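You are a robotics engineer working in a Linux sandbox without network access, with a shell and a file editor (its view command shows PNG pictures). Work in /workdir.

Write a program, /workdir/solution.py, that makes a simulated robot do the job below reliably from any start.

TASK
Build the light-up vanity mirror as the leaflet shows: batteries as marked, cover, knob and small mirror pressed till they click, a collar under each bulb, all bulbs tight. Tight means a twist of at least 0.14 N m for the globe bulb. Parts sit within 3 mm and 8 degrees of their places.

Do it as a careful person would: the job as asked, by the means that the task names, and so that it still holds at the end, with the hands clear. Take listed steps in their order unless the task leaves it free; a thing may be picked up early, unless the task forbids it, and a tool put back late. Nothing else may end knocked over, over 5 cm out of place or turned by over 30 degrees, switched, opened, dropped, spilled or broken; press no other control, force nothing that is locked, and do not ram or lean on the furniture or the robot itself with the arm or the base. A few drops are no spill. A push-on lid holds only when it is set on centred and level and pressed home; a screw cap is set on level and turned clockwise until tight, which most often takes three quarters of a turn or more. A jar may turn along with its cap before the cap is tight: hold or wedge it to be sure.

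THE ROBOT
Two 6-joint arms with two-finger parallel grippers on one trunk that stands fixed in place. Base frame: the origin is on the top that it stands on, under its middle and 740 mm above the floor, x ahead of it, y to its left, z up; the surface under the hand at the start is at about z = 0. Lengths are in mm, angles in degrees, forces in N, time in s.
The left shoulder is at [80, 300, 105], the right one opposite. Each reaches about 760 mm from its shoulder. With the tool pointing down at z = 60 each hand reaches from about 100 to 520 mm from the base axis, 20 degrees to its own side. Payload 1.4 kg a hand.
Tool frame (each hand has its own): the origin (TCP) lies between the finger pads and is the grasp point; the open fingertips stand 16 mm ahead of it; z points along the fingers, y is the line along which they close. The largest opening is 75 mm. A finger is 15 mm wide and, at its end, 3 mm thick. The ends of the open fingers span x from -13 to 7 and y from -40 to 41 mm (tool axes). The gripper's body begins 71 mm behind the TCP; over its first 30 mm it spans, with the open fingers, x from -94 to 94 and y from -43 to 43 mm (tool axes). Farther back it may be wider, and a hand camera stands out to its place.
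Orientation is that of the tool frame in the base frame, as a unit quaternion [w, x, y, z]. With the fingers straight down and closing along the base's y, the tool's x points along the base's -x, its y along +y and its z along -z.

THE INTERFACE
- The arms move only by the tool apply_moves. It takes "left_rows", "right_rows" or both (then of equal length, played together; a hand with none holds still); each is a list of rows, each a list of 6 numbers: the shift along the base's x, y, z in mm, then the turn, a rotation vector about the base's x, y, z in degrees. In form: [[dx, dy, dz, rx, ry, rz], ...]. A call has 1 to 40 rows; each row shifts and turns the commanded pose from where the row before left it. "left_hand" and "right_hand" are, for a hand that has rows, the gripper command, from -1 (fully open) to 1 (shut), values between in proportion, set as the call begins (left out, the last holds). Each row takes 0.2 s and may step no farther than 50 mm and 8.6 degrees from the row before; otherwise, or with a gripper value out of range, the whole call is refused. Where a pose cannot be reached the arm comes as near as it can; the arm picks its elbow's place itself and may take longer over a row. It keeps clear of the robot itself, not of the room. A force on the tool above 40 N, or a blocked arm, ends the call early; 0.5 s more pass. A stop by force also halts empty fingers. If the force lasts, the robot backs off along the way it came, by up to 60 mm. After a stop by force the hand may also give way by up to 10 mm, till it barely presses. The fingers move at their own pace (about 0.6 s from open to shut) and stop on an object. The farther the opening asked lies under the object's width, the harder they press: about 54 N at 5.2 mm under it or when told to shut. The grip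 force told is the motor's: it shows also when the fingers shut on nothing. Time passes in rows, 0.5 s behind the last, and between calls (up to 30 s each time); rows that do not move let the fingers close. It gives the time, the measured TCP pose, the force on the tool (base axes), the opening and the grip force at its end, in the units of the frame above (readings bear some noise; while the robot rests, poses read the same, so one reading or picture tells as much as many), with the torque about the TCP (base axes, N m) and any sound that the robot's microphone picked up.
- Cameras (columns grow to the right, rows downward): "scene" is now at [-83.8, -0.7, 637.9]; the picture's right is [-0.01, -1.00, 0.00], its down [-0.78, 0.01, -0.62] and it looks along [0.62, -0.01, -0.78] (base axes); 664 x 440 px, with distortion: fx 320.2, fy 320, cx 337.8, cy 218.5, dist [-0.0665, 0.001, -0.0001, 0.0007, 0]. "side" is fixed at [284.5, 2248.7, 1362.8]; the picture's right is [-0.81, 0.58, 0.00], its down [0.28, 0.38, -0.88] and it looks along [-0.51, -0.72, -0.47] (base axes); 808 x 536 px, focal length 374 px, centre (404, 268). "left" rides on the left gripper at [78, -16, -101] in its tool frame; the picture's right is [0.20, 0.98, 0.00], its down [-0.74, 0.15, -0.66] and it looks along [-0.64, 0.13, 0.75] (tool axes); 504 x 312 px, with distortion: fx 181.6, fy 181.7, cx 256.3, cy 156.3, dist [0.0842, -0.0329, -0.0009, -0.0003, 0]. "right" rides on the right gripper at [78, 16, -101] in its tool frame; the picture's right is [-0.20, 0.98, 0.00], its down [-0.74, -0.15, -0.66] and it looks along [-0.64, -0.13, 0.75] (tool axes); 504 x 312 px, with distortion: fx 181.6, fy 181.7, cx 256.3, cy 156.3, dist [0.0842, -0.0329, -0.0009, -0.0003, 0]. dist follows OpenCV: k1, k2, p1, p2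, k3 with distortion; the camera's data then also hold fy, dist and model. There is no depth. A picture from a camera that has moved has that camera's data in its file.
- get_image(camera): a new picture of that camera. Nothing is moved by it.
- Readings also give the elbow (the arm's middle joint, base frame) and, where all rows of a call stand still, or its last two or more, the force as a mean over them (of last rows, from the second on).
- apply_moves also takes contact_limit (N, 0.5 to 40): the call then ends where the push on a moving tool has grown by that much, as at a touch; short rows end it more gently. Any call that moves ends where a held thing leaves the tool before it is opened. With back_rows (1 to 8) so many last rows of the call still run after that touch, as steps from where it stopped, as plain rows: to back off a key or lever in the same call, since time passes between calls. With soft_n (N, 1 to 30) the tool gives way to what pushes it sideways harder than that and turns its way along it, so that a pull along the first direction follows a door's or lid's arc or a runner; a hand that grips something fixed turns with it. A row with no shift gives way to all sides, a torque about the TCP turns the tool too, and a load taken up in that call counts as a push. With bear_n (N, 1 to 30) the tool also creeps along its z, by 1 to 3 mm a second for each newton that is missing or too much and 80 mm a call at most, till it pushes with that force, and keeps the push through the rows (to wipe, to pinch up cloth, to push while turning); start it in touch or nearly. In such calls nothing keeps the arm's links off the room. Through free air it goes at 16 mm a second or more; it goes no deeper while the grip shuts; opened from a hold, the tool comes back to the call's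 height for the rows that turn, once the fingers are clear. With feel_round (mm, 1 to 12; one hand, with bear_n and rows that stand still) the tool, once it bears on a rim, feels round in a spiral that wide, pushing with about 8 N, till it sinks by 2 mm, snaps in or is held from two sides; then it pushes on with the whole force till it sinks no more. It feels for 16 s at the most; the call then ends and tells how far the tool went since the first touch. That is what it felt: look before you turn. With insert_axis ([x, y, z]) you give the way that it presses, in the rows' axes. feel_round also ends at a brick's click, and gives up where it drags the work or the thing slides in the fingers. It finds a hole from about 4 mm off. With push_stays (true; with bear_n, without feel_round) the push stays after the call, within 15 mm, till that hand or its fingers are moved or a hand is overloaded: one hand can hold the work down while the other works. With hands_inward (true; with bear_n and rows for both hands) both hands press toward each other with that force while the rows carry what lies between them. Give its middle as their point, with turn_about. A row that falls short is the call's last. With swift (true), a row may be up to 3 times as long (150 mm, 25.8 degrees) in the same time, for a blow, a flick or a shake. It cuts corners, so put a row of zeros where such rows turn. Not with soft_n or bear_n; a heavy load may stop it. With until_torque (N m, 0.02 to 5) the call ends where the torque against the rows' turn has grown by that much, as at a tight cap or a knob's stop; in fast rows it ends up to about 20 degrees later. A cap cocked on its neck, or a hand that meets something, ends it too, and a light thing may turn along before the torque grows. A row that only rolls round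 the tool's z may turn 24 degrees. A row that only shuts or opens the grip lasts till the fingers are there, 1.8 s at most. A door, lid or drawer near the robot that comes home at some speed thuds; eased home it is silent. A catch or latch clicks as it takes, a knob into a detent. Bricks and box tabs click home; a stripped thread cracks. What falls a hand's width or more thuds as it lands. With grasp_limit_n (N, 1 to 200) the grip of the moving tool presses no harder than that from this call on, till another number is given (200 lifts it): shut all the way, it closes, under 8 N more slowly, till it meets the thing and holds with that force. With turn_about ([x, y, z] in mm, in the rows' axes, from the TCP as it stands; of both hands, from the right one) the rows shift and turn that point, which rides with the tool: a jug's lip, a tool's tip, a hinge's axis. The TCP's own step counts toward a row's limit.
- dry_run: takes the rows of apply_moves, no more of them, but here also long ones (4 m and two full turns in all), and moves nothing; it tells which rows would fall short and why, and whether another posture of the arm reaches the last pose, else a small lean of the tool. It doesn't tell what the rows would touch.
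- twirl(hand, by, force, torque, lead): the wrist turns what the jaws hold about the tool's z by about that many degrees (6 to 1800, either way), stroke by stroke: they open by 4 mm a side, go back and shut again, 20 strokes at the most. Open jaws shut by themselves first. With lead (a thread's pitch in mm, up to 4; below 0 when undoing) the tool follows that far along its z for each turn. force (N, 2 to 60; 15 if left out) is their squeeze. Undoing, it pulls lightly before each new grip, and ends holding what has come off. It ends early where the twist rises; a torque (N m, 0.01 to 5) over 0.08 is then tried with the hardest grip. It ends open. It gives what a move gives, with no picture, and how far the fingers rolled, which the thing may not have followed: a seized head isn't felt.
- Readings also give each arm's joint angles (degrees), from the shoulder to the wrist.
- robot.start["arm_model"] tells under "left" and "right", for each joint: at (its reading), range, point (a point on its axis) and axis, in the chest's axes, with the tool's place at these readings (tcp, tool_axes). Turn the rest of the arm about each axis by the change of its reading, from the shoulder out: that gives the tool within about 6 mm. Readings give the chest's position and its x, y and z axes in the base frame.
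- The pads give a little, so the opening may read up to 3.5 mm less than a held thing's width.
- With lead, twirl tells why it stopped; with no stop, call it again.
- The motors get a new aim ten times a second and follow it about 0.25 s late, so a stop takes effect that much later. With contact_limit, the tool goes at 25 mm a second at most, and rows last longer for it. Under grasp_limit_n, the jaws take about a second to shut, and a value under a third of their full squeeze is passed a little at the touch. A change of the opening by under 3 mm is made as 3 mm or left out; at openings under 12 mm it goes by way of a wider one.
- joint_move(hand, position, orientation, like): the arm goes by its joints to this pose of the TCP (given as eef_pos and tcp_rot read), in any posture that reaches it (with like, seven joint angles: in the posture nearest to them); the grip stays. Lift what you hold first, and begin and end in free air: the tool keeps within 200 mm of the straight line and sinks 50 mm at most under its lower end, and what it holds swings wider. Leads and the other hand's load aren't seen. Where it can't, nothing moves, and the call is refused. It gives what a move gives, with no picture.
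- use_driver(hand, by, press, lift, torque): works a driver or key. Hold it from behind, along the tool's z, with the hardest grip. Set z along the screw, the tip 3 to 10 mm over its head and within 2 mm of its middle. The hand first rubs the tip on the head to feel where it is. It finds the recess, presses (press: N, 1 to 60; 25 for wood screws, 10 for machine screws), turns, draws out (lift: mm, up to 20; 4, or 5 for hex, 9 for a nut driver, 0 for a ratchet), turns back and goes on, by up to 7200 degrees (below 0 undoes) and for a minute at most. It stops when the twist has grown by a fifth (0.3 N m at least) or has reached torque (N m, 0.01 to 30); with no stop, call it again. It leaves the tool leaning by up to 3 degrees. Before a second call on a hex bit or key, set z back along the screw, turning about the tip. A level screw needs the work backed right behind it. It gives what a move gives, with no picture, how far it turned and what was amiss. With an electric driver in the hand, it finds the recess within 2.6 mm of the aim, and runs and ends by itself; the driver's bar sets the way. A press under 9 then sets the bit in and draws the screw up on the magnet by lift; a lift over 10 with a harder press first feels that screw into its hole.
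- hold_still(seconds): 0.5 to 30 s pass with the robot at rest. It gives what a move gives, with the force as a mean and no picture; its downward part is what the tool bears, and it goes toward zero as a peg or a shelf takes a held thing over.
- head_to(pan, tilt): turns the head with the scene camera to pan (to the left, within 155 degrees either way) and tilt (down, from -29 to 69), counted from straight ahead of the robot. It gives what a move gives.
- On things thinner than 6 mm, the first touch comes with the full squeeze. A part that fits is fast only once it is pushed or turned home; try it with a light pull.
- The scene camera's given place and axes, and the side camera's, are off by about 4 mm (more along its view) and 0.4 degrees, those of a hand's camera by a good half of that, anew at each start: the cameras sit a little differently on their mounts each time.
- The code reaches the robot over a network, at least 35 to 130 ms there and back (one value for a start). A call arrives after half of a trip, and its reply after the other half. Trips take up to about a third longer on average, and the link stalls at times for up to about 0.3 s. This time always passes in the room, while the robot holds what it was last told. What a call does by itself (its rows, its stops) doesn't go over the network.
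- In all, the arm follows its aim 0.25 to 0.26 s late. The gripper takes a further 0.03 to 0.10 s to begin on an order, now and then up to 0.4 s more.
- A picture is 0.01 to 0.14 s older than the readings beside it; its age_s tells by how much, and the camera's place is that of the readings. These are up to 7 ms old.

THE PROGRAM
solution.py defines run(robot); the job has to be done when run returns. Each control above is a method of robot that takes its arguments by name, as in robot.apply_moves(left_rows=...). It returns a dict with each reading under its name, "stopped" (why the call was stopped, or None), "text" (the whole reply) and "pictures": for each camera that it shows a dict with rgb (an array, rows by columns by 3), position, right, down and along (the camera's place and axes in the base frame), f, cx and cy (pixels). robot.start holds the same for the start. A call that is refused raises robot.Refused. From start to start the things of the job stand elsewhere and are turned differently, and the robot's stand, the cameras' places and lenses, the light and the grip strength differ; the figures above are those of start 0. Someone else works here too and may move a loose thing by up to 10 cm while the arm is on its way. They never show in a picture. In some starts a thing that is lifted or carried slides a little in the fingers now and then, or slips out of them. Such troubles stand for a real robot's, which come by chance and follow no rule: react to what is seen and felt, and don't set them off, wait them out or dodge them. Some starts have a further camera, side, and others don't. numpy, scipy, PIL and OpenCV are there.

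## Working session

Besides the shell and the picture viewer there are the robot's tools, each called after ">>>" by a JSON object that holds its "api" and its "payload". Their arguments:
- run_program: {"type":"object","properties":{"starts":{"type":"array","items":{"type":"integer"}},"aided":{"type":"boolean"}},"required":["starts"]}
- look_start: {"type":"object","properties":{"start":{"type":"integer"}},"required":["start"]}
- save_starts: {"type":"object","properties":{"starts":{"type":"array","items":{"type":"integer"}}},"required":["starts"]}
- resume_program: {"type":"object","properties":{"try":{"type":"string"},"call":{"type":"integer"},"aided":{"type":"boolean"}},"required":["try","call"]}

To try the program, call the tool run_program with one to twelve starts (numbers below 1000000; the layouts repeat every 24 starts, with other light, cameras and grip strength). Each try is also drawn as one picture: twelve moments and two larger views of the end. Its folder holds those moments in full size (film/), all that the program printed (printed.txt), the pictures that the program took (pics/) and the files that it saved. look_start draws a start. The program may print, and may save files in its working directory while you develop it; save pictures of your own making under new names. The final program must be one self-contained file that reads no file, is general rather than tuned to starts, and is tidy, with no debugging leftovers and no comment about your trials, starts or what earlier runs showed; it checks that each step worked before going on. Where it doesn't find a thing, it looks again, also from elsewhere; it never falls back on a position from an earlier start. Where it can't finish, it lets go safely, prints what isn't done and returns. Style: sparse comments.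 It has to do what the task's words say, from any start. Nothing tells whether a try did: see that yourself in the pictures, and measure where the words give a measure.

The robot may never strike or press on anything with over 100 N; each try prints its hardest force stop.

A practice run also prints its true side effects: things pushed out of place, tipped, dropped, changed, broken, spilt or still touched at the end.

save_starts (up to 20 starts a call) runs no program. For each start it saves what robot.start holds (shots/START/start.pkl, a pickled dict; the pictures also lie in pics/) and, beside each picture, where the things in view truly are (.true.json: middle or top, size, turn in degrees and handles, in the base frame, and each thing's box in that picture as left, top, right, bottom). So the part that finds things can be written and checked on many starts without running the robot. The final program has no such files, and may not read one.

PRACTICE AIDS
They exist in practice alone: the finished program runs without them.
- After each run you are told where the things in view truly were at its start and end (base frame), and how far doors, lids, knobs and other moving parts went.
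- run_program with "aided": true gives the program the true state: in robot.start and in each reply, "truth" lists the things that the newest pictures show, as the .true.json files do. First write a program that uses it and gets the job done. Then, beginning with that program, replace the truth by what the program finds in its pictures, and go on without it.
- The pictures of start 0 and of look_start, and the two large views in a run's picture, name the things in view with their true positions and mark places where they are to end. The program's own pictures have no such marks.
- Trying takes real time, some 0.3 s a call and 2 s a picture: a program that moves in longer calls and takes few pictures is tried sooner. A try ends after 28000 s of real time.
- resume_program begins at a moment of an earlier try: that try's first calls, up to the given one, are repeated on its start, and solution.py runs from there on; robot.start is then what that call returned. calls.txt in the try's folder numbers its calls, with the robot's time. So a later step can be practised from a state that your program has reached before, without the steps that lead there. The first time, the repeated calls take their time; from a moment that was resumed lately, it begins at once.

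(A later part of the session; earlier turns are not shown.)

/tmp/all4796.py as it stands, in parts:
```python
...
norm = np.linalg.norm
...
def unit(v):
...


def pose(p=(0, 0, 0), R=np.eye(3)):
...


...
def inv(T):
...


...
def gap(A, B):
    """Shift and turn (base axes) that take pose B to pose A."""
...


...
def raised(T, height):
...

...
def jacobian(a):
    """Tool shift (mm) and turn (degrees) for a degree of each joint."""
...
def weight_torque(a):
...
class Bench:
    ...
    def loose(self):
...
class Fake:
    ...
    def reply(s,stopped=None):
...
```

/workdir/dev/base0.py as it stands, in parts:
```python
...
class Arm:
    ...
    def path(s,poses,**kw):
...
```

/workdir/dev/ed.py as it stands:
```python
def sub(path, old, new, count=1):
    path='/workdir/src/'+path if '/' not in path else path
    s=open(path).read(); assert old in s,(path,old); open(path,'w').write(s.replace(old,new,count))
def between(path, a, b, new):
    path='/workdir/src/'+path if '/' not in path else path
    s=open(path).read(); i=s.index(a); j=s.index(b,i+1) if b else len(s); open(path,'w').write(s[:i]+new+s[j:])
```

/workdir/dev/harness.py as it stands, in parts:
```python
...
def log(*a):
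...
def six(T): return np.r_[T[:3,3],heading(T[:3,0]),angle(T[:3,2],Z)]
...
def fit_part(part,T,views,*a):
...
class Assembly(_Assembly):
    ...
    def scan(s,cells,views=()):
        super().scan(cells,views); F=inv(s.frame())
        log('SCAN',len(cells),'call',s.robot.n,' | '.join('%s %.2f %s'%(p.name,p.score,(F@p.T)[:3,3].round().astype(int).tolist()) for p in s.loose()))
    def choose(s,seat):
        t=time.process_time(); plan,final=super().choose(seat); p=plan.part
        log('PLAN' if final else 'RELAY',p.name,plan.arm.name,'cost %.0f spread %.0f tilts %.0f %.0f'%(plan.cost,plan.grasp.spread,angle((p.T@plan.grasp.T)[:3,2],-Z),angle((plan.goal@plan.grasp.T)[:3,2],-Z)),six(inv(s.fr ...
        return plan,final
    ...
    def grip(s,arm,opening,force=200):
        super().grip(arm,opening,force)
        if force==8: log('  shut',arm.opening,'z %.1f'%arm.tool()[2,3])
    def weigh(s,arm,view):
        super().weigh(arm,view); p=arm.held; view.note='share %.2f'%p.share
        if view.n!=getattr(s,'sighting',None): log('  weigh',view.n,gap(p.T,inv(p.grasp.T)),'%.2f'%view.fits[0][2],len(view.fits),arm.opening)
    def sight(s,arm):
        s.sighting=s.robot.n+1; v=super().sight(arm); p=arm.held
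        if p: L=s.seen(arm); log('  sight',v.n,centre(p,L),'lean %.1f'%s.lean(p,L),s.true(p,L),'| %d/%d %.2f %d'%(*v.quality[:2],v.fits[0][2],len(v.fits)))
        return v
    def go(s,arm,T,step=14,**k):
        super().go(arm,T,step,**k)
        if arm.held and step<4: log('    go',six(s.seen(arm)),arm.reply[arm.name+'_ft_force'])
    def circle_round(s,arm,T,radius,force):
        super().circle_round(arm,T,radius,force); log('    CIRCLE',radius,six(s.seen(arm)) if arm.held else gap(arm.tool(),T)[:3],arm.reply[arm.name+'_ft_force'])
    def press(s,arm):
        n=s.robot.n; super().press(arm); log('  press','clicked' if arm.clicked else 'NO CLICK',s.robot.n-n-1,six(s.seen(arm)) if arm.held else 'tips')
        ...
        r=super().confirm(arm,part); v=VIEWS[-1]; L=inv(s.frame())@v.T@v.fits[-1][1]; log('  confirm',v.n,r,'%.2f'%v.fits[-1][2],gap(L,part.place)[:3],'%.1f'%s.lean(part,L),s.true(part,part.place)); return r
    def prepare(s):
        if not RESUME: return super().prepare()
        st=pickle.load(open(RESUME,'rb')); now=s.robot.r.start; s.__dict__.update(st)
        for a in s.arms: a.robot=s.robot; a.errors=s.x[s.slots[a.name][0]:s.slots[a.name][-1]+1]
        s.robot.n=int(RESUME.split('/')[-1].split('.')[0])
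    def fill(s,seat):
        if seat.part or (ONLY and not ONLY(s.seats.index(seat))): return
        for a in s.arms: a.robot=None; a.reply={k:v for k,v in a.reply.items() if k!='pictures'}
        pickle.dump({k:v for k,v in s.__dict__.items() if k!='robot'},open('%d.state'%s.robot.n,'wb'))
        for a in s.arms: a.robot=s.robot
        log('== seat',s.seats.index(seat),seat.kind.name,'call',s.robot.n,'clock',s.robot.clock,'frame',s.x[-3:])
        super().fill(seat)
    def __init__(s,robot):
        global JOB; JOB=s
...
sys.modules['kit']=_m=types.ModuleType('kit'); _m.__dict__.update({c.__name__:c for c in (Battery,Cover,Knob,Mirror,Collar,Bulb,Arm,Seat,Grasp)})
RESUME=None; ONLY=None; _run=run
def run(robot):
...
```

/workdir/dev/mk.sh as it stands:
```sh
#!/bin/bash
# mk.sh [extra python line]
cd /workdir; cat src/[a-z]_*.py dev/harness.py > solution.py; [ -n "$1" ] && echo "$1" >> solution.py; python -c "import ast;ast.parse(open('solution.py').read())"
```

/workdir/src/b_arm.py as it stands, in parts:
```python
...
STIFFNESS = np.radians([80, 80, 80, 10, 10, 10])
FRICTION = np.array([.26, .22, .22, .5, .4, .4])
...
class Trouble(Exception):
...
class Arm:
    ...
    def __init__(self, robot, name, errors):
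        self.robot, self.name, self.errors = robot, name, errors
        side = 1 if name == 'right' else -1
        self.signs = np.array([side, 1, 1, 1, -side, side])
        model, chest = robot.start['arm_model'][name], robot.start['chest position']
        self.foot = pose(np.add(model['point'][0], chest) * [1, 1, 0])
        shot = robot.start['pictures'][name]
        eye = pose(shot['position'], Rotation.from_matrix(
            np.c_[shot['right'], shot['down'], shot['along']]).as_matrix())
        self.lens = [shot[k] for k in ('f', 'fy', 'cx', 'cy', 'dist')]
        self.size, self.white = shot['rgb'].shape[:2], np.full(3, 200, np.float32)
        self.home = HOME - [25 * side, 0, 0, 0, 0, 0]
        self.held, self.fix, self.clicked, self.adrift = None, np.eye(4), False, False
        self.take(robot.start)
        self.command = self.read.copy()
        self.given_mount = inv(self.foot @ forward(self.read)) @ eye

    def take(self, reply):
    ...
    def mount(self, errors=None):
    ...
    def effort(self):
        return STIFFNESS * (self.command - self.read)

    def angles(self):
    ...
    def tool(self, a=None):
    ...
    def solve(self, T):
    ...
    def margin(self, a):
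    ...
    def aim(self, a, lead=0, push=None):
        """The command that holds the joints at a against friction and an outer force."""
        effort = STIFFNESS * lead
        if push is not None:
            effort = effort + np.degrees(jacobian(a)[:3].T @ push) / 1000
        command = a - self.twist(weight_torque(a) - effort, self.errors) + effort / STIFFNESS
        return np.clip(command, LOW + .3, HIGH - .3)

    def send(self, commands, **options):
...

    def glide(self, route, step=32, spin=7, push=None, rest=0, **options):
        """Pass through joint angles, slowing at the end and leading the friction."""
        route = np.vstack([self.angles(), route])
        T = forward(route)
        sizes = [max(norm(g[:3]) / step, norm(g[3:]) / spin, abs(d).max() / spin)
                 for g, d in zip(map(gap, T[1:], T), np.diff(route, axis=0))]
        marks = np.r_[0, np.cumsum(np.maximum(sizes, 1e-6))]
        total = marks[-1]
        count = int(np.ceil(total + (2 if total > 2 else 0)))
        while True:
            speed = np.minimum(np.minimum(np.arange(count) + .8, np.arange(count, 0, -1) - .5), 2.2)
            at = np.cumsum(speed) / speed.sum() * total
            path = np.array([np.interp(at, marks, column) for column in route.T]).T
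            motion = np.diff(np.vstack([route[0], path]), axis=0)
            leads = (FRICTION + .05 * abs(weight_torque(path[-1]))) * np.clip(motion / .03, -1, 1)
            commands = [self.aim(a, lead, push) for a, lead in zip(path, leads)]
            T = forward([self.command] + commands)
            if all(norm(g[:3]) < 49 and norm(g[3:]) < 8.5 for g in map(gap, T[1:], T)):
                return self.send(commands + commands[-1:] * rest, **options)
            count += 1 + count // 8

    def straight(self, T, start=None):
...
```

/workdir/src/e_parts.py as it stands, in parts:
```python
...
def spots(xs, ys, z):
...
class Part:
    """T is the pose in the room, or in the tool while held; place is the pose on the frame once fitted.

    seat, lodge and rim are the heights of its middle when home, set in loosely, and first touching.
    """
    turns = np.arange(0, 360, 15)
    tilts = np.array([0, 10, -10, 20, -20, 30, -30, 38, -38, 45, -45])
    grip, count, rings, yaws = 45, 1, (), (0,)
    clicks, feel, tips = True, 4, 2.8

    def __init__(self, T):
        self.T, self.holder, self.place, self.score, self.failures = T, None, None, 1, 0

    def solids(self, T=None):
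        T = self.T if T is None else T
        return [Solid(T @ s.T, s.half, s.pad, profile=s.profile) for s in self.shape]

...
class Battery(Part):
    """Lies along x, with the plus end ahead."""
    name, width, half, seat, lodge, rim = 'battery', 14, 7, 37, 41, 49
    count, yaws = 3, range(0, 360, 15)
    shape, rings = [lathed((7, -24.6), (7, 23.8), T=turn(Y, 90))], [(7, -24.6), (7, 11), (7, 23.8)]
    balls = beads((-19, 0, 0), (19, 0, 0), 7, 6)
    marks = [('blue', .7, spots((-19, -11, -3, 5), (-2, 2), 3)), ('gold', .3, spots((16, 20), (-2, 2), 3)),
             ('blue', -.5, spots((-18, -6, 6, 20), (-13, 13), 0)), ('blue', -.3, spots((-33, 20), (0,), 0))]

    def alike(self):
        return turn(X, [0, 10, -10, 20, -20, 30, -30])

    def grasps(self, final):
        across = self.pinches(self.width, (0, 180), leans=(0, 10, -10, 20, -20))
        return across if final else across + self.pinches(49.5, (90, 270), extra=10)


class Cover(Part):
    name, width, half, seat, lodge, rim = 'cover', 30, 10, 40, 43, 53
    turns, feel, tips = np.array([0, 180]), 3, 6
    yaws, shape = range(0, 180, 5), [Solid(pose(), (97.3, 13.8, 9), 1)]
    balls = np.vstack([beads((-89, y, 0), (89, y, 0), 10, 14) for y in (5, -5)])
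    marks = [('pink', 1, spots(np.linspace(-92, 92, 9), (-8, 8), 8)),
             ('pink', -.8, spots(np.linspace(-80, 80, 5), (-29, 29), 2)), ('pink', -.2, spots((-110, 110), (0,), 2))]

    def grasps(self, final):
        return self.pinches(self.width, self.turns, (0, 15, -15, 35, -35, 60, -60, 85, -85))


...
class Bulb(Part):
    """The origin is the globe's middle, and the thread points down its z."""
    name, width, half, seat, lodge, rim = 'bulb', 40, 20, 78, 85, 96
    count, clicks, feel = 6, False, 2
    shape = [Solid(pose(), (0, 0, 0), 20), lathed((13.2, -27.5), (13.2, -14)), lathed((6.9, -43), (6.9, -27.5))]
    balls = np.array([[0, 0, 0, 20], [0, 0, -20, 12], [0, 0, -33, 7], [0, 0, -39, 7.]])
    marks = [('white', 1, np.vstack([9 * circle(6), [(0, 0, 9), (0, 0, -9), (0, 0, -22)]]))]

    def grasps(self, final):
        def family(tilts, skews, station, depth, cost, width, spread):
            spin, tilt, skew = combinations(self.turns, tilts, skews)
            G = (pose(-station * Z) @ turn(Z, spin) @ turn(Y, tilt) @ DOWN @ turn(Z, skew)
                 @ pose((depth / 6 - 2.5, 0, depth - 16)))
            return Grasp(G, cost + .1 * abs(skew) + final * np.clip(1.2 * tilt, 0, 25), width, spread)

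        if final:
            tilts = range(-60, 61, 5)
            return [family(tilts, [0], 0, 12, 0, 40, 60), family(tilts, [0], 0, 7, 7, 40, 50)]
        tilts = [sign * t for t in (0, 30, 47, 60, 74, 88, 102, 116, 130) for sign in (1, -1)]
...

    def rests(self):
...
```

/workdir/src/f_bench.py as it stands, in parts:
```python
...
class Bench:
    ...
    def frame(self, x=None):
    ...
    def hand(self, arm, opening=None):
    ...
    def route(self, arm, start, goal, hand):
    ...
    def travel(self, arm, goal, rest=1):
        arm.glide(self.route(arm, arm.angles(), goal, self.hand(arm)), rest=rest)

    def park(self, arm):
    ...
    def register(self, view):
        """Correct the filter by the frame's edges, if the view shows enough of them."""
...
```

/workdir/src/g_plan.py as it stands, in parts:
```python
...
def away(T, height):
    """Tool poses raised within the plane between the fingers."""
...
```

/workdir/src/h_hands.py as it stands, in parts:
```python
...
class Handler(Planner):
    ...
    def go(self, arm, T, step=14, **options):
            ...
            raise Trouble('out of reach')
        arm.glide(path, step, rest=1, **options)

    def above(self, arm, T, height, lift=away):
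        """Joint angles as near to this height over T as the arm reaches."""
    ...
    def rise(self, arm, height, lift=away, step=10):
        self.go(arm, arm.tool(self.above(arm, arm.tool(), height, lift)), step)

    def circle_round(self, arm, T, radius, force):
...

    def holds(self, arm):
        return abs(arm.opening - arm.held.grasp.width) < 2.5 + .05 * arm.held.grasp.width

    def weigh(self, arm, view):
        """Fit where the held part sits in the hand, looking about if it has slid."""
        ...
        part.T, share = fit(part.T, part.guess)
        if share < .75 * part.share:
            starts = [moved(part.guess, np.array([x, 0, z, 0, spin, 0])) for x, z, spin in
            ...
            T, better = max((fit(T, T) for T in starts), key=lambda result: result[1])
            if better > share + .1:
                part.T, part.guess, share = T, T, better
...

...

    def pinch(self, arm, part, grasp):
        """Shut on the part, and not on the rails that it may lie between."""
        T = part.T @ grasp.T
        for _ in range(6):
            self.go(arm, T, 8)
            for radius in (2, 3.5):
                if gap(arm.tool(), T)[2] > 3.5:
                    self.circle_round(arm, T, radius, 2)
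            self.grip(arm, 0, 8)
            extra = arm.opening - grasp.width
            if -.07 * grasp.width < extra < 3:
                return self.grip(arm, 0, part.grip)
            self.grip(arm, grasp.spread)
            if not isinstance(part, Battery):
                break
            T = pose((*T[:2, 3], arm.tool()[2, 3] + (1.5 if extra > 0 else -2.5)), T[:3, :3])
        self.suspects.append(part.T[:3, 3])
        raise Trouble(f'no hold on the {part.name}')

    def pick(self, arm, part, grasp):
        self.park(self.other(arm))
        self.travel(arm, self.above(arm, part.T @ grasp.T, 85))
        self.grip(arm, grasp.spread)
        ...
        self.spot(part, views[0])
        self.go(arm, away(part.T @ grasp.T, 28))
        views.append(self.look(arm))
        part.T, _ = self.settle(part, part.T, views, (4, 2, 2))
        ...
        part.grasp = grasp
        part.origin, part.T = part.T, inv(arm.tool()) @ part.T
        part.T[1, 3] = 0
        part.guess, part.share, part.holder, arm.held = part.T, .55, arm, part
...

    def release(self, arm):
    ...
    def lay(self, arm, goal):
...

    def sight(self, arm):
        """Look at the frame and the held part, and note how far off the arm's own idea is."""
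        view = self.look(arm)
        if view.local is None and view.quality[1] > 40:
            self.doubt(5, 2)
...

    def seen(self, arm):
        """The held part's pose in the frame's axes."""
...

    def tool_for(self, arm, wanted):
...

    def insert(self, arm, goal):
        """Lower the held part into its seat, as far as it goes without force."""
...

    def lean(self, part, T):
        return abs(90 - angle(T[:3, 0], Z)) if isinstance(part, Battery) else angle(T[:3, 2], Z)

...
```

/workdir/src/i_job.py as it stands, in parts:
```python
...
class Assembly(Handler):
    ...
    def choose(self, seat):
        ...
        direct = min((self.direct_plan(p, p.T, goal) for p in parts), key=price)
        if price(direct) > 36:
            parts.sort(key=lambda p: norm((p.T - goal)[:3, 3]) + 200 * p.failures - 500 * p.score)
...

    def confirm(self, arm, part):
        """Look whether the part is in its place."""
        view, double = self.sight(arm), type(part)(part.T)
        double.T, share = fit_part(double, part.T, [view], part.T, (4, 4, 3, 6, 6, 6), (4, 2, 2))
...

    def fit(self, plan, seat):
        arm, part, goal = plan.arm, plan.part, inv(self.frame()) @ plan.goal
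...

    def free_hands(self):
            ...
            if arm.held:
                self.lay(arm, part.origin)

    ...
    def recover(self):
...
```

```bash
cd /workdir; python - <<'EOF'
exec(open('/workdir/dev/ed.py').read())
sub('b_arm.py',"        self.take(robot.start)\n","""        self.drag = np.c_[FRICTION, np.zeros(6)]
        self.drag_doubt = np.tile(np.diag([.12, .25]) ** 2, (6, 1, 1))
        self.take(robot.start)
""")
sub('b_arm.py',"return STIFFNESS * (self.command - self.read)","return STIFFNESS * (self.command - self.read - self.drag[:, 1])")
sub('b_arm.py',"+ effort / STIFFNESS\n","+ effort / STIFFNESS + self.drag[:, 1]\n")
sub('b_arm.py',"    def glide(self, route, step=32, spin=7, push=None, rest=0, **options):","""    def friction(self, a):
        return self.drag[:, 0] + .05 * abs(weight_torque(a))

    def learn(self, motion):
        \"\"\"Update each moving joint's friction and sag from how far it trails in free air.\"\"\"
        surprise = self.effort() / STIFFNESS - np.sign(motion[-1]) * self.friction(self.read)
        for j in np.flatnonzero((abs(motion[-1]) > .06) & (abs(motion[-3:].sum(0)) > .7) & (abs(surprise) < .9)):
            h, P = np.array([np.sign(motion[-1, j]), 1]), self.drag_doubt[j] + np.diag([.01, .03]) ** 2
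            gain = P @ h / (h @ P @ h + .14 ** 2)
            self.drag[j] += gain * surprise[j]
            self.drag_doubt[j] = P - np.outer(gain, h @ P)

    def glide(self, route, step=32, spin=7, push=None, rest=0, **options):""")
sub('b_arm.py',"leads = (FRICTION + .05 * abs(weight_torque(path[-1]))) * np.clip(motion / .03, -1, 1)","leads = self.friction(path[-1]) * np.clip(motion / .03, -1, 1)")
sub('b_arm.py',"                return self.send(commands + commands[-1:] * rest, **options)\n","                self.send(commands + commands[-1:] * rest, **options)\n                return motion\n")
sub('f_bench.py',"        arm.glide(self.route(arm, arm.angles(), goal, self.hand(arm)), rest=rest)\n","        arm.learn(arm.glide(self.route(arm, arm.angles(), goal, self.hand(arm)), rest=rest))\n")
sub('h_hands.py',"        arm.glide(path, step, rest=1, **options)\n","        return arm.glide(path, step, rest=1, **options)\n")
sub('h_hands.py',"        self.go(arm, arm.tool(self.above(arm, arm.tool(), height, lift)), step)\n","        arm.learn(self.go(arm, arm.tool(self.above(arm, arm.tool(), height, lift)), step))\n")
sub('h_hands.py',"        self.go(arm, away(part.T @ grasp.T, 28))\n","        arm.learn(self.go(arm, away(part.T @ grasp.T, 28)))\n")
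between('h_hands.py',"    def circle_round(","    def holds(","")
sub('h_hands.py',"def weigh(self, arm, view):","def weigh(self, arm, view, clear=True):")
sub('h_hands.py',"        if share < .75 * part.share:","        if clear and share < .75 * part.share:")
sub('h_hands.py',"            if better > share + .1:","            if better > max(.42, share + .12):")
between('h_hands.py',"    def pinch(","    def pick(",'''    def pinch(self, arm, part, grasp):
        """Shut on the part, and not on the rails that it may lie between."""
        T = part.T @ grasp.T
        for _ in range(7):
            self.go(arm, T, 7)
            if gap(arm.tool(), T)[2] > 3.5:
                self.go(arm, away(T, gap(arm.tool(), T)[2] + 5), 6)
                T = part.T @ grasp.T @ pose(self.random.uniform(-2.5, 2.5) * Y)
                continue
            self.grip(arm, 0, 8)
            extra = arm.opening - grasp.width
            if -.06 * grasp.width < extra < 3:
                return self.grip(arm, 0, part.grip)
            self.grip(arm, grasp.spread)
            if not isinstance(part, Battery):
                break
            T = pose((*T[:2, 3], arm.tool()[2, 3] + (1.5 if extra > 0 else -2)), T[:3, :3])
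            self.go(arm, away(T, 8), 6)
        self.suspects.append(part.T[:3, 3])
        raise Trouble(f'no hold on the {part.name}')

''')
sub('h_hands.py',"        part.origin, part.T = part.T, inv(arm.tool()) @ part.T\n","        part.origin, part.T = (part.T, arm.tool()), inv(arm.tool()) @ part.T\n")
sub('h_hands.py',"    def sight(self, arm):",'''    def put_back(self, arm):
        part, (place, tool) = arm.held, arm.held.origin
        self.travel(arm, self.above(arm, tool, 30, raised))
        self.go(arm, raised(tool, 1), 5)
        self.release(arm)
        part.T = place

    def sight(self, arm, clear=True):''')
between('h_hands.py',"        if view.local is None and view.quality[1] > 40:","    def seen(",'''        if view.local is None and clear and view.quality[1] > 40:
            self.doubt(5, 2)
            if not self.register(view):
                raise Trouble('the frame is not where it was')
        if view.local is not None or clear:
            arm.fix = view.T @ inv(arm.tool() @ arm.mount())
        if arm.held:
            self.weigh(arm, view, clear)
        return view

''')
between('h_hands.py',"    def insert(","    def lean(",'''    def peck(self, arm, aim):
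        """Hover over the aim, then come down by the shoulder alone so that no other joint slips."""
        a = arm.solve(self.tool_for(arm, aim))
        if arm.margin(a) < -1:
            raise Trouble('out of reach')
        way = self.frame()[:3, :3].T @ jacobian(a)[:3, 1]
        swing = np.eye(6)[1] / -way[2]
        for _ in range(3):
            arm.glide([a - 4.5 * swing], 3, rest=1)
            miss = gap(self.seen(arm), aim)[:3]
            miss, height = miss - way * miss[2] / way[2], miss[2]
            if norm(miss) < .9:
                break
            a = arm.solve(self.tool_for(arm, pose(-.4 * miss) @ aim))
        arm.glide([arm.angles() + (height + 7.5) * swing], 2.5, rest=1)

    def insert(self, arm, goal):
        """Lower the held part into its seat, trying wherever it most likely is until it passes the rim."""
        part = arm.held
        top = raised(goal, part.rim - part.seat)
        self.travel(arm, self.above(arm, self.frame() @ top @ inv(part.T), 22, raised))
        self.sight(arm)
        arm.learn(self.go(arm, self.tool_for(arm, raised(top, 9)), 6))
        ray = unit(self.seen(arm)[:3, 3] - (inv(self.frame()) @ self.sight(arm, False).T)[:3, 3])
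        doubt, mean = 1.7 ** 2 * np.outer(ray, ray) + .7 ** 2 * np.eye(3), np.zeros(3)
        grid = spots(*[np.arange(-5, 5.1, .5)] * 2, 0)
        fits = lambda offsets: np.exp(-norm((offsets @ goal[:3, :3])[..., :2] / part.slack, axis=-1) ** 4)
        near, untried = fits(grid[:, None] - grid), np.ones(len(grid))
        for attempt in range(24):
            d = (grid - mean)[:, :2]
            belief = untried * (1 + (d @ np.linalg.inv(doubt[:2, :2]) * d).sum(1) / 4) ** -3
            self.peck(arm, pose(grid[(near @ belief).argmax()] + mean[2] * Z) @ top)
            landed = gap(self.seen(arm), top)[:3]
            if landed[2] < mean[2] - 3.8:
                self.go(arm, self.tool_for(arm, pose(landed * [1, 1, 0] + (part.lodge - part.seat - 2) * Z) @ goal),
                        3, push=-2 * Z)
                if self.seen(arm)[2, 3] < part.lodge + 3.5 + mean[2]:
                    break
                self.go(arm, self.tool_for(arm, pose(landed * [1, 1, 0] + 4 * Z) @ top), 4)
            elif attempt == 0:
                gain = doubt[2] / (doubt[2, 2] + .6 ** 2)
                mean, doubt = gain * np.clip(landed[2], -3, 4), doubt - np.outer(gain, doubt[2])
            untried *= 1 - .75 * fits(grid - landed)
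            if attempt % 6 == 5:
                self.go(arm, self.tool_for(arm, raised(top, 12)), 6)
                self.sight(arm)
        else:
            raise Trouble(f'the {part.name} does not go in')
        self.sight(arm, False)
        if self.lean(part, self.seen(arm)) > 9 or self.seen(arm)[2, 3] > part.lodge + 6:
            raise Trouble(f'the {part.name} has turned in the fingers')

''')
sub('e_parts.py',"clicks, feel, tips = True, 4, 2.8","clicks, slack, tips = True, (1, 1), 2.8")
sub('e_parts.py',"turns, feel, tips = np.array([0, 180]), 3, 6","turns, slack, tips = np.array([0, 180]), (.8, 1.4), 6")
sub('e_parts.py',"count, clicks, feel = 6, False, 2","count, clicks = 6, False")
sub('e_parts.py',"count, yaws = 3, range(0, 360, 15)","count, yaws, slack, tips = 3, range(0, 360, 15), (.8, 2), 3.8")
sub('i_job.py',"self.lay(arm, part.origin)","self.put_back(arm)")
sub('i_job.py',"if price(direct) > 36:","if direct.cost > 36 or direct.part.failures > 1:")
between('i_job.py',"        view, double =","    def fit(",'''        view, double = self.sight(arm, False), type(part)(part.T)
        T, share = fit_part(double, part.T, [view], part.T, (2, 2, 1.5, 4, 4, 4), (4, 2, 2))
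        miss, ray = gap(T, part.T)[:3], unit(T[:3, 3] - view.T[:3, 3])
        return share > .25 and norm(miss - .6 * ray * (ray @ miss)) < 3 and self.lean(part, T) < 8

''')
h='/workdir/dev/harness.py'
between(h,"    def circle_round(","    def press(","""    def peck(s,arm,aim):
        n=s.robot.n; super().peck(arm,aim); log('    peck',s.robot.n-n,aim[:3,3],'->',six(s.seen(arm)),arm.reply[arm.name+'_ft_force'])
""")
sub(h,"def weigh(s,arm,view):\n        super().weigh(arm,view);","def weigh(s,arm,view,*a):\n        super().weigh(arm,view,*a);")
sub(h,"def sight(s,arm):\n        s.sighting=s.robot.n+1; v=super().sight(arm);","def sight(s,arm,*a):\n        s.sighting=s.robot.n+1; v=super().sight(arm,*a);")
sub(h,"        super().go(arm,T,step,**k)\n        if arm.held and step<4: log('    go',six(s.seen(arm)),arm.reply[arm.name+'_ft_force'])\n","        r=super().go(arm,T,step,**k)\n        if arm.held and step<4: log('    go',six(s.seen(arm)),arm.reply[arm.name+'_ft_force'])\n        if step==7: s.miss=gap(arm.tool(),T)[:3]\n        return r\n")
sub(h,"'z %.1f'%arm.tool()[2,3])","'z %.1f'%arm.tool()[2,3],s.miss)")
sub(h,"'frame',s.x[-3:])","'frame',s.x[-3:],*[(a.drag*100).T.astype(int).tolist() for a in s.arms if s.seats.index(seat)%6==0])")
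sub(h,"' | '.join('%s %.2f %s'%(p.name,p.score,(F@p.T)[:3,3].round().astype(int).tolist()) for p in s.loose())","' '.join('%s%.0f(%d,%d,%d)'%(p.name[:3],100*p.score,*(F@p.T)[:3,3].round()) for p in s.loose() if p not in old)")
sub(h,"        super().scan(cells,views); F=","        old=s.loose(); super().scan(cells,views); F=")
sub(h,"        super().fill(seat)\n","        super().fill(seat)\n")
sub(h,"    def choose(s,seat):\n","    def choose(s,seat):\n        s.plans=getattr(s,'plans',0)+1\n")
sub(h,"    def recover_dummy","",0) if False else None
sub(h,"    def prepare(s):","""    def recover(s):
        global TROUBLES; TROUBLES+=1
        if TROUBLES>MAXT: raise RuntimeError('too many troubles')
        super().recover()
    def prepare(s):""")
sub(h,"RESUME=None;","TROUBLES=0; MAXT=5; RESUME=None;")
EOF
dev/mk.sh
```

```text
(no output)
```

>>> {"api": "run_program", "payload": {"starts": [5,0,2,6], "aided": true}}

```text
start 5: the program ran to its end; ended at 286 s after 123 calls; force stops 0; side effects: none; picture: runs/023_start5/film.png
truly, at the start (base frame, mm): bulb collar middle [335.0, 338.0, 17.0], turned -90.0 degrees; bulb collar middle [420.0, 338.0, 17.0], turned -90.0 degrees; bulb collar middle [230.0, -264.0, 17.0], turned 2.0 degrees; bulb collar middle [315.0, -282.0, 17.0], turned -108.0 degrees; bulb collar middle [420.0, -298.0, 17.0], turned -90.0 degrees; globe bulb middle [250.0, 260.0, 44.0], turned -90.0 degrees; globe bulb middle [508.0, 319.0, 25.0], turned 57.0 degrees; globe bulb middle [417.0, 216.0, 32.0], turned -150.0 degrees; globe bulb middle [342.0, -175.0, 25.0], turned 177.0 degrees; globe bulb middle [488.0, -252.0, 25.0], turned 149.0 degrees; globe bulb middle [546.0, -388.0, 25.0], turned -91.0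 degrees; battery middle [385.0, -471.0, 7.0], turned -174.0 degrees; battery middle [281.0, -373.0, 15.0], turned -90.0 degrees; battery middle [327.0, -373.0, 15.0], turned -90.0 degrees; battery cover middle [368.0, 436.0, 18.0], turned -154.0 degrees; magnifying mirror middle [403.0, -393.0, 15.0], turned 10.0 degrees
truly, at the end (base frame, mm): bulb collar middle [181.0, 406.0, 13.0], turned -92.0 degrees; bulb collar middle [335.0, 338.0, 17.0], turned -90.0 degrees; bulb collar middle [420.0, 338.0, 17.0], turned -90.0 degrees; bulb collar middle [230.0, -264.0, 17.0], turned 2.0 degrees; bulb collar middle [315.0, -282.0, 17.0], turned -108.0 degrees; bulb collar middle [420.0, -298.0, 17.0], turned -90.0 degrees; globe bulb middle [250.0, 260.0, 44.0], turned -90.0 degrees; globe bulb middle [508.0, 319.0, 25.0], turned 57.0 degrees; globe bulb middle [417.0, 216.0, 32.0], turned -150.0 degrees; globe bulb middle [342.0, -175.0, 25.0], turned 177.0 degrees; globe bulb middle [488.0, -252.0, 25.0], turned 149.0 degrees; globe bulb middle [546.0, -388.0, 25.0], turned -91.0 degrees; battery middle [245.0, -8.0, 38.0], turned -90.0 degrees; battery middle [281.0, -373.0, 15.0], turned -90.0 degrees; battery middle [245.0, 52.0, 38.0], turned -89.0 degrees; battery cover middle [368.0, 436.0, 18.0], turned -154.0 degrees
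trying again: no battery can be taken
trying again: no battery can be taken
trying again: no battery can be taken
trying again: no battery can be taken
trying again: no battery can be taken
trying again: no battery can be taken
job.fill(seat)
    ~~~~~~~~^^^^^^
  File "solution.py", line 1869, in fill
    super().fill(seat)
    ~~~~~~~~~~~~^^^^^^
  File "solution.py", line 1739, in fill
    self.recover()
    ~~~~~~~~~~~~^^
  File "solution.py", line 1856, in recover
    if TROUBLES>MAXT: raise RuntimeError('too many troubles')
                      ^^^^^^^^^^^^^^^^^^^^^^^^^^^^^^^^^^^^^^^
RuntimeError: too many troubles

start 0: the program ran to its end; ended at 889 s after 495 calls; force stops 0; side effects: vm bulb2 is still touched; picture: runs/023_start0/film.png
truly, at the start (base frame, mm): bulb collar middle [201.0, 398.0, 17.0], turned 180.0 degrees; bulb collar middle [307.0, 410.0, 17.0], turned -89.0 degrees; bulb collar middle [408.0, 375.0, 17.0], turned -135.0 degrees; bulb collar middle [250.0, -248.0, 17.0], turned -90.0 degrees; bulb collar middle [345.0, -224.0, 17.0], turned -96.0 degrees; bulb collar middle [420.0, -248.0, 17.0], turned -90.0 degrees; globe bulb middle [172.0, 198.0, 16.0], turned -32.0 degrees; globe bulb middle [478.0, 317.0, 25.0], turned -104.0 degrees; globe bulb middle [420.0, 310.0, 44.0], turned -90.0 degrees; globe bulb middle [450.0, -377.0, 21.0], turned -100.0 degrees; globe bulb middle [502.0, -255.0, 25.0], turned -39.0 degrees; globe bulb middle [420.0, -170.0, 44.0], turned -90.0 degrees; battery middle [232.0, -385.0, 12.0], turned -77.0 degrees; battery middle [281.0, -323.0, 15.0], turned -90.0 degrees; battery middle [322.0, -402.0, 7.0], turned 29.0 degrees; battery cover middle [393.0, 493.0, 18.0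], turned 3.0 degrees
truly, at the end (base frame, mm): bulb collar middle [371.0, 208.0, 39.0], turned 72.0 degrees; bulb collar middle [441.0, 208.0, 39.0], turned 141.0 degrees; bulb collar middle [371.0, -67.0, 39.0], turned 179.0 degrees; bulb collar middle [442.0, -68.0, 39.0], turned -45.0 degrees; bulb collar middle [300.0, -68.0, 39.0], turned 26.0 degrees; bulb collar middle [300.0, 208.0, 39.0], turned 17.0 degrees; globe bulb middle [172.0, 197.0, 16.0], turned -32.0 degrees; globe bulb middle [478.0, 317.0, 25.0], turned -104.0 degrees; globe bulb middle [421.0, 310.0, 79.0], turned -90.0 degrees; globe bulb middle [450.0, -377.0, 21.0], turned -81.0 degrees; globe bulb middle [502.0, -255.0, 25.0], turned -38.0 degrees; globe bulb middle [420.0, -170.0, 44.0], turned -90.0 degrees; battery cover middle [245.0, 102.0, 40.0], turned -90.0 degrees; dimmer knob middle [245.0, -45.0, 39.0], turned -60.0 degrees; magnifying mirror middle [323.0, 8.0, 40.0], turned -172.0 degrees; craft board middle [450.0, 70.0, 15.0], turned -90.0 degrees
trying again: the battery lies otherwise
trying again: no hold on the battery
trying again: the small mirror lies otherwise
trying again: the collar is gone
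trying again: the bulb lies otherwise
trying again: out of reach
job.fill(seat)
    ~~~~~~~~^^^^^^
  File "solution.py", line 1869, in fill
    super().fill(seat)
    ~~~~~~~~~~~~^^^^^^
  File "solution.py", line 1739, in fill
    self.recover()
    ~~~~~~~~~~~~^^
  File "solution.py", line 1856, in recover
    if TROUBLES>MAXT: raise RuntimeError('too many troubles')
                      ^^^^^^^^^^^^^^^^^^^^^^^^^^^^^^^^^^^^^^^
RuntimeError: too many troubles

start 2: the program ran to its end; ended at 610 s after 310 calls; force stops 0; side effects: none; picture: runs/023_start2/film.png
truly, at the start (base frame, mm): bulb collar middle [453.0, 72.0, 17.0], turned 171.0 degrees; bulb collar middle [250.0, -548.0, 17.0], turned -90.0 degrees; bulb collar middle [315.0, -547.0, 17.0], turned -150.0 degrees; bulb collar middle [527.0, -573.0, 17.0], turned -156.0 degrees; globe bulb middle [385.0, 97.0, 25.0], turned 37.0 degrees; globe bulb middle [481.0, 156.0, 25.0], turned 47.0 degrees; globe bulb middle [303.0, -423.0, 25.0], turned 12.0 degrees; globe bulb middle [452.0, -544.0, 25.0], turned -14.0 degrees; globe bulb middle [436.0, -426.0, 32.0], turned -59.0 degrees; battery middle [337.0, -715.0, 7.0], turned 178.0 degrees; battery middle [281.0, -623.0, 15.0], turned -90.0 degrees; battery middle [327.0, -623.0, 15.0], turned -90.0 degrees; battery cover middle [335.0, 163.0, 18.0], turned 0.0 degrees; dimmer knob middle [270.0, -683.0, 12.0], turned 156.0 degrees; magnifying mirror middle [462.0, -685.0, 12.0], turned 22.0 degrees; pink pyjama shorts middle [376.0, -834.0, 34.0], its own corners (two of the hem, then the upper outer ends) [[386.0, -788.0, 1.0], [257.0, -797.0, 1.0], [258.0, -901.0, 5.0], [406.0, -927.0, 2.0]], the middle of its top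 edge [300.0, -854.0, 1.0], 18% lying open
truly, at the end (base frame, mm): bulb collar middle [93.0, 3.0, 9.0], turned -38.0 degrees; bulb collar middle [453.0, 72.0, 17.0], turned 171.0 degrees; bulb collar middle [527.0, -573.0, 17.0], turned -156.0 degrees; globe bulb middle [130.0, 0.0, 17.0], turned -130.0 degrees; globe bulb middle [481.0, 156.0, 25.0], turned 47.0 degrees; battery cover middle [245.0, -198.0, 40.0], turned 90.0 degrees; magnifying mirror middle [463.0, -685.0, 12.0], turned 22.0 degrees; pink pyjama shorts middle [376.0, -834.0, 33.0], its own corners (two of the hem, then the upper outer ends) [[386.0, -788.0, 1.0], [257.0, -797.0, 1.0], [257.0, -901.0, 5.0], [406.0, -927.0, 2.0]], the middle of its top edge [300.0, -854.0, 1.0], 18% lying open
trying again: no hold on the battery
trying again: the battery lies otherwise
trying again: no small mirror was in sight
trying again: the small mirror lies otherwise
trying again: no hold on the small mirror
trying again: the small mirror lies otherwise
job.fill(seat)
    ~~~~~~~~^^^^^^
  File "solution.py", line 1869, in fill
    super().fill(seat)
    ~~~~~~~~~~~~^^^^^^
  File "solution.py", line 1739, in fill
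    self.recover()
    ~~~~~~~~~~~~^^
  File "solution.py", line 1856, in recover
    if TROUBLES>MAXT: raise RuntimeError('too many troubles')
                      ^^^^^^^^^^^^^^^^^^^^^^^^^^^^^^^^^^^^^^^
RuntimeError: too many troubles

start 6: the program ran to its end; ended at 957 s after 549 calls; force stops 0; side effects: none; picture: runs/023_start6/film.png
truly, at the start (base frame, mm): bulb collar middle [230.0, 504.0, 17.0], turned 5.0 degrees; bulb collar middle [382.0, 480.0, 17.0], turned -25.0 degrees; bulb collar middle [501.0, 523.0, 17.0], turned -132.0 degrees; bulb collar middle [220.0, -152.0, 17.0], turned 9.0 degrees; bulb collar middle [238.0, -314.0, 9.0], turned 174.0 degrees; bulb collar middle [420.0, -148.0, 17.0], turned -90.0 degrees; globe bulb middle [157.0, 457.0, 17.0], turned -36.0 degrees; globe bulb middle [335.0, 410.0, 44.0], turned -90.0 degrees; globe bulb middle [482.0, 372.0, 24.0], turned -9.0 degrees; globe bulb middle [496.0, -167.0, 25.0], turned -100.0 degrees; globe bulb middle [176.0, 15.0, 17.0], turned 6.0 degrees; globe bulb middle [474.0, -98.0, 25.0], turned -162.0 degrees; battery middle [312.0, -170.0, 15.0], turned 12.0 degrees; battery middle [319.0, -130.0, 15.0], turned -161.0 degrees; battery middle [369.0, -300.0, 7.0], turned -5.0 degrees; battery cover middle [335.0, 563.0, 18.0], turned 0.0 degrees
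truly, at the end (base frame, mm): bulb collar middle [442.0, 308.0, 39.0], turned -132.0 degrees; bulb collar middle [442.0, 32.0, 39.0], turned 16.0 degrees; bulb collar middle [501.0, 523.0, 17.0], turned -133.0 degrees; bulb collar middle [371.0, 308.0, 39.0], turned 18.0 degrees; bulb collar middle [371.0, 32.0, 39.0], turned -82.0 degrees; bulb collar middle [420.0, -148.0, 17.0], turned -90.0 degrees; globe bulb middle [157.0, 457.0, 17.0], turned -36.0 degrees; globe bulb middle [335.0, 410.0, 44.0], turned -90.0 degrees; globe bulb middle [483.0, 372.0, 24.0], turned -9.0 degrees; globe bulb middle [496.0, -167.0, 25.0], turned -100.0 degrees; globe bulb middle [176.0, 15.0, 17.0], turned 6.0 degrees; globe bulb middle [474.0, -98.0, 25.0], turned -161.0 degrees; battery cover middle [245.0, 202.0, 40.0], turned -90.0 degrees; dimmer knob middle [245.0, 55.0, 39.0], turned -60.0 degrees; magnifying mirror middle [323.0, 108.0, 40.0], turned -62.0 degrees; pink pyjama shorts middle [376.0, -434.0, 33.0], its own corners (two of the hem, then the upper outer ends) [[386.0, -388.0, 1.0], [257.0, -397.0, 1.0], [258.0, -501.0, 5.0], [406.0, -527.0, 2.0]], the middle of its top edge [300.0, -454.0, 1.0], 18% lying open
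trying again: the frame is not where it was
trying again: the left arm was stopped: stopped in row 7 (left hand): the held thing left the tool; the commanded pose is now the measured one
trying again: no hold on the cover
trying again: the collar lies otherwise
trying again: the collar lies otherwise
trying again: the collar lies otherwise
job.fill(seat)
    ~~~~~~~~^^^^^^
  File "solution.py", line 1869, in fill
    super().fill(seat)
    ~~~~~~~~~~~~^^^^^^
  File "solution.py", line 1739, in fill
    self.recover()
    ~~~~~~~~~~~~^^
  File "solution.py", line 1856, in recover
    if TROUBLES>MAXT: raise RuntimeError('too many troubles')
                      ^^^^^^^^^^^^^^^^^^^^^^^^^^^^^^^^^^^^^^^
RuntimeError: too many troubles
```

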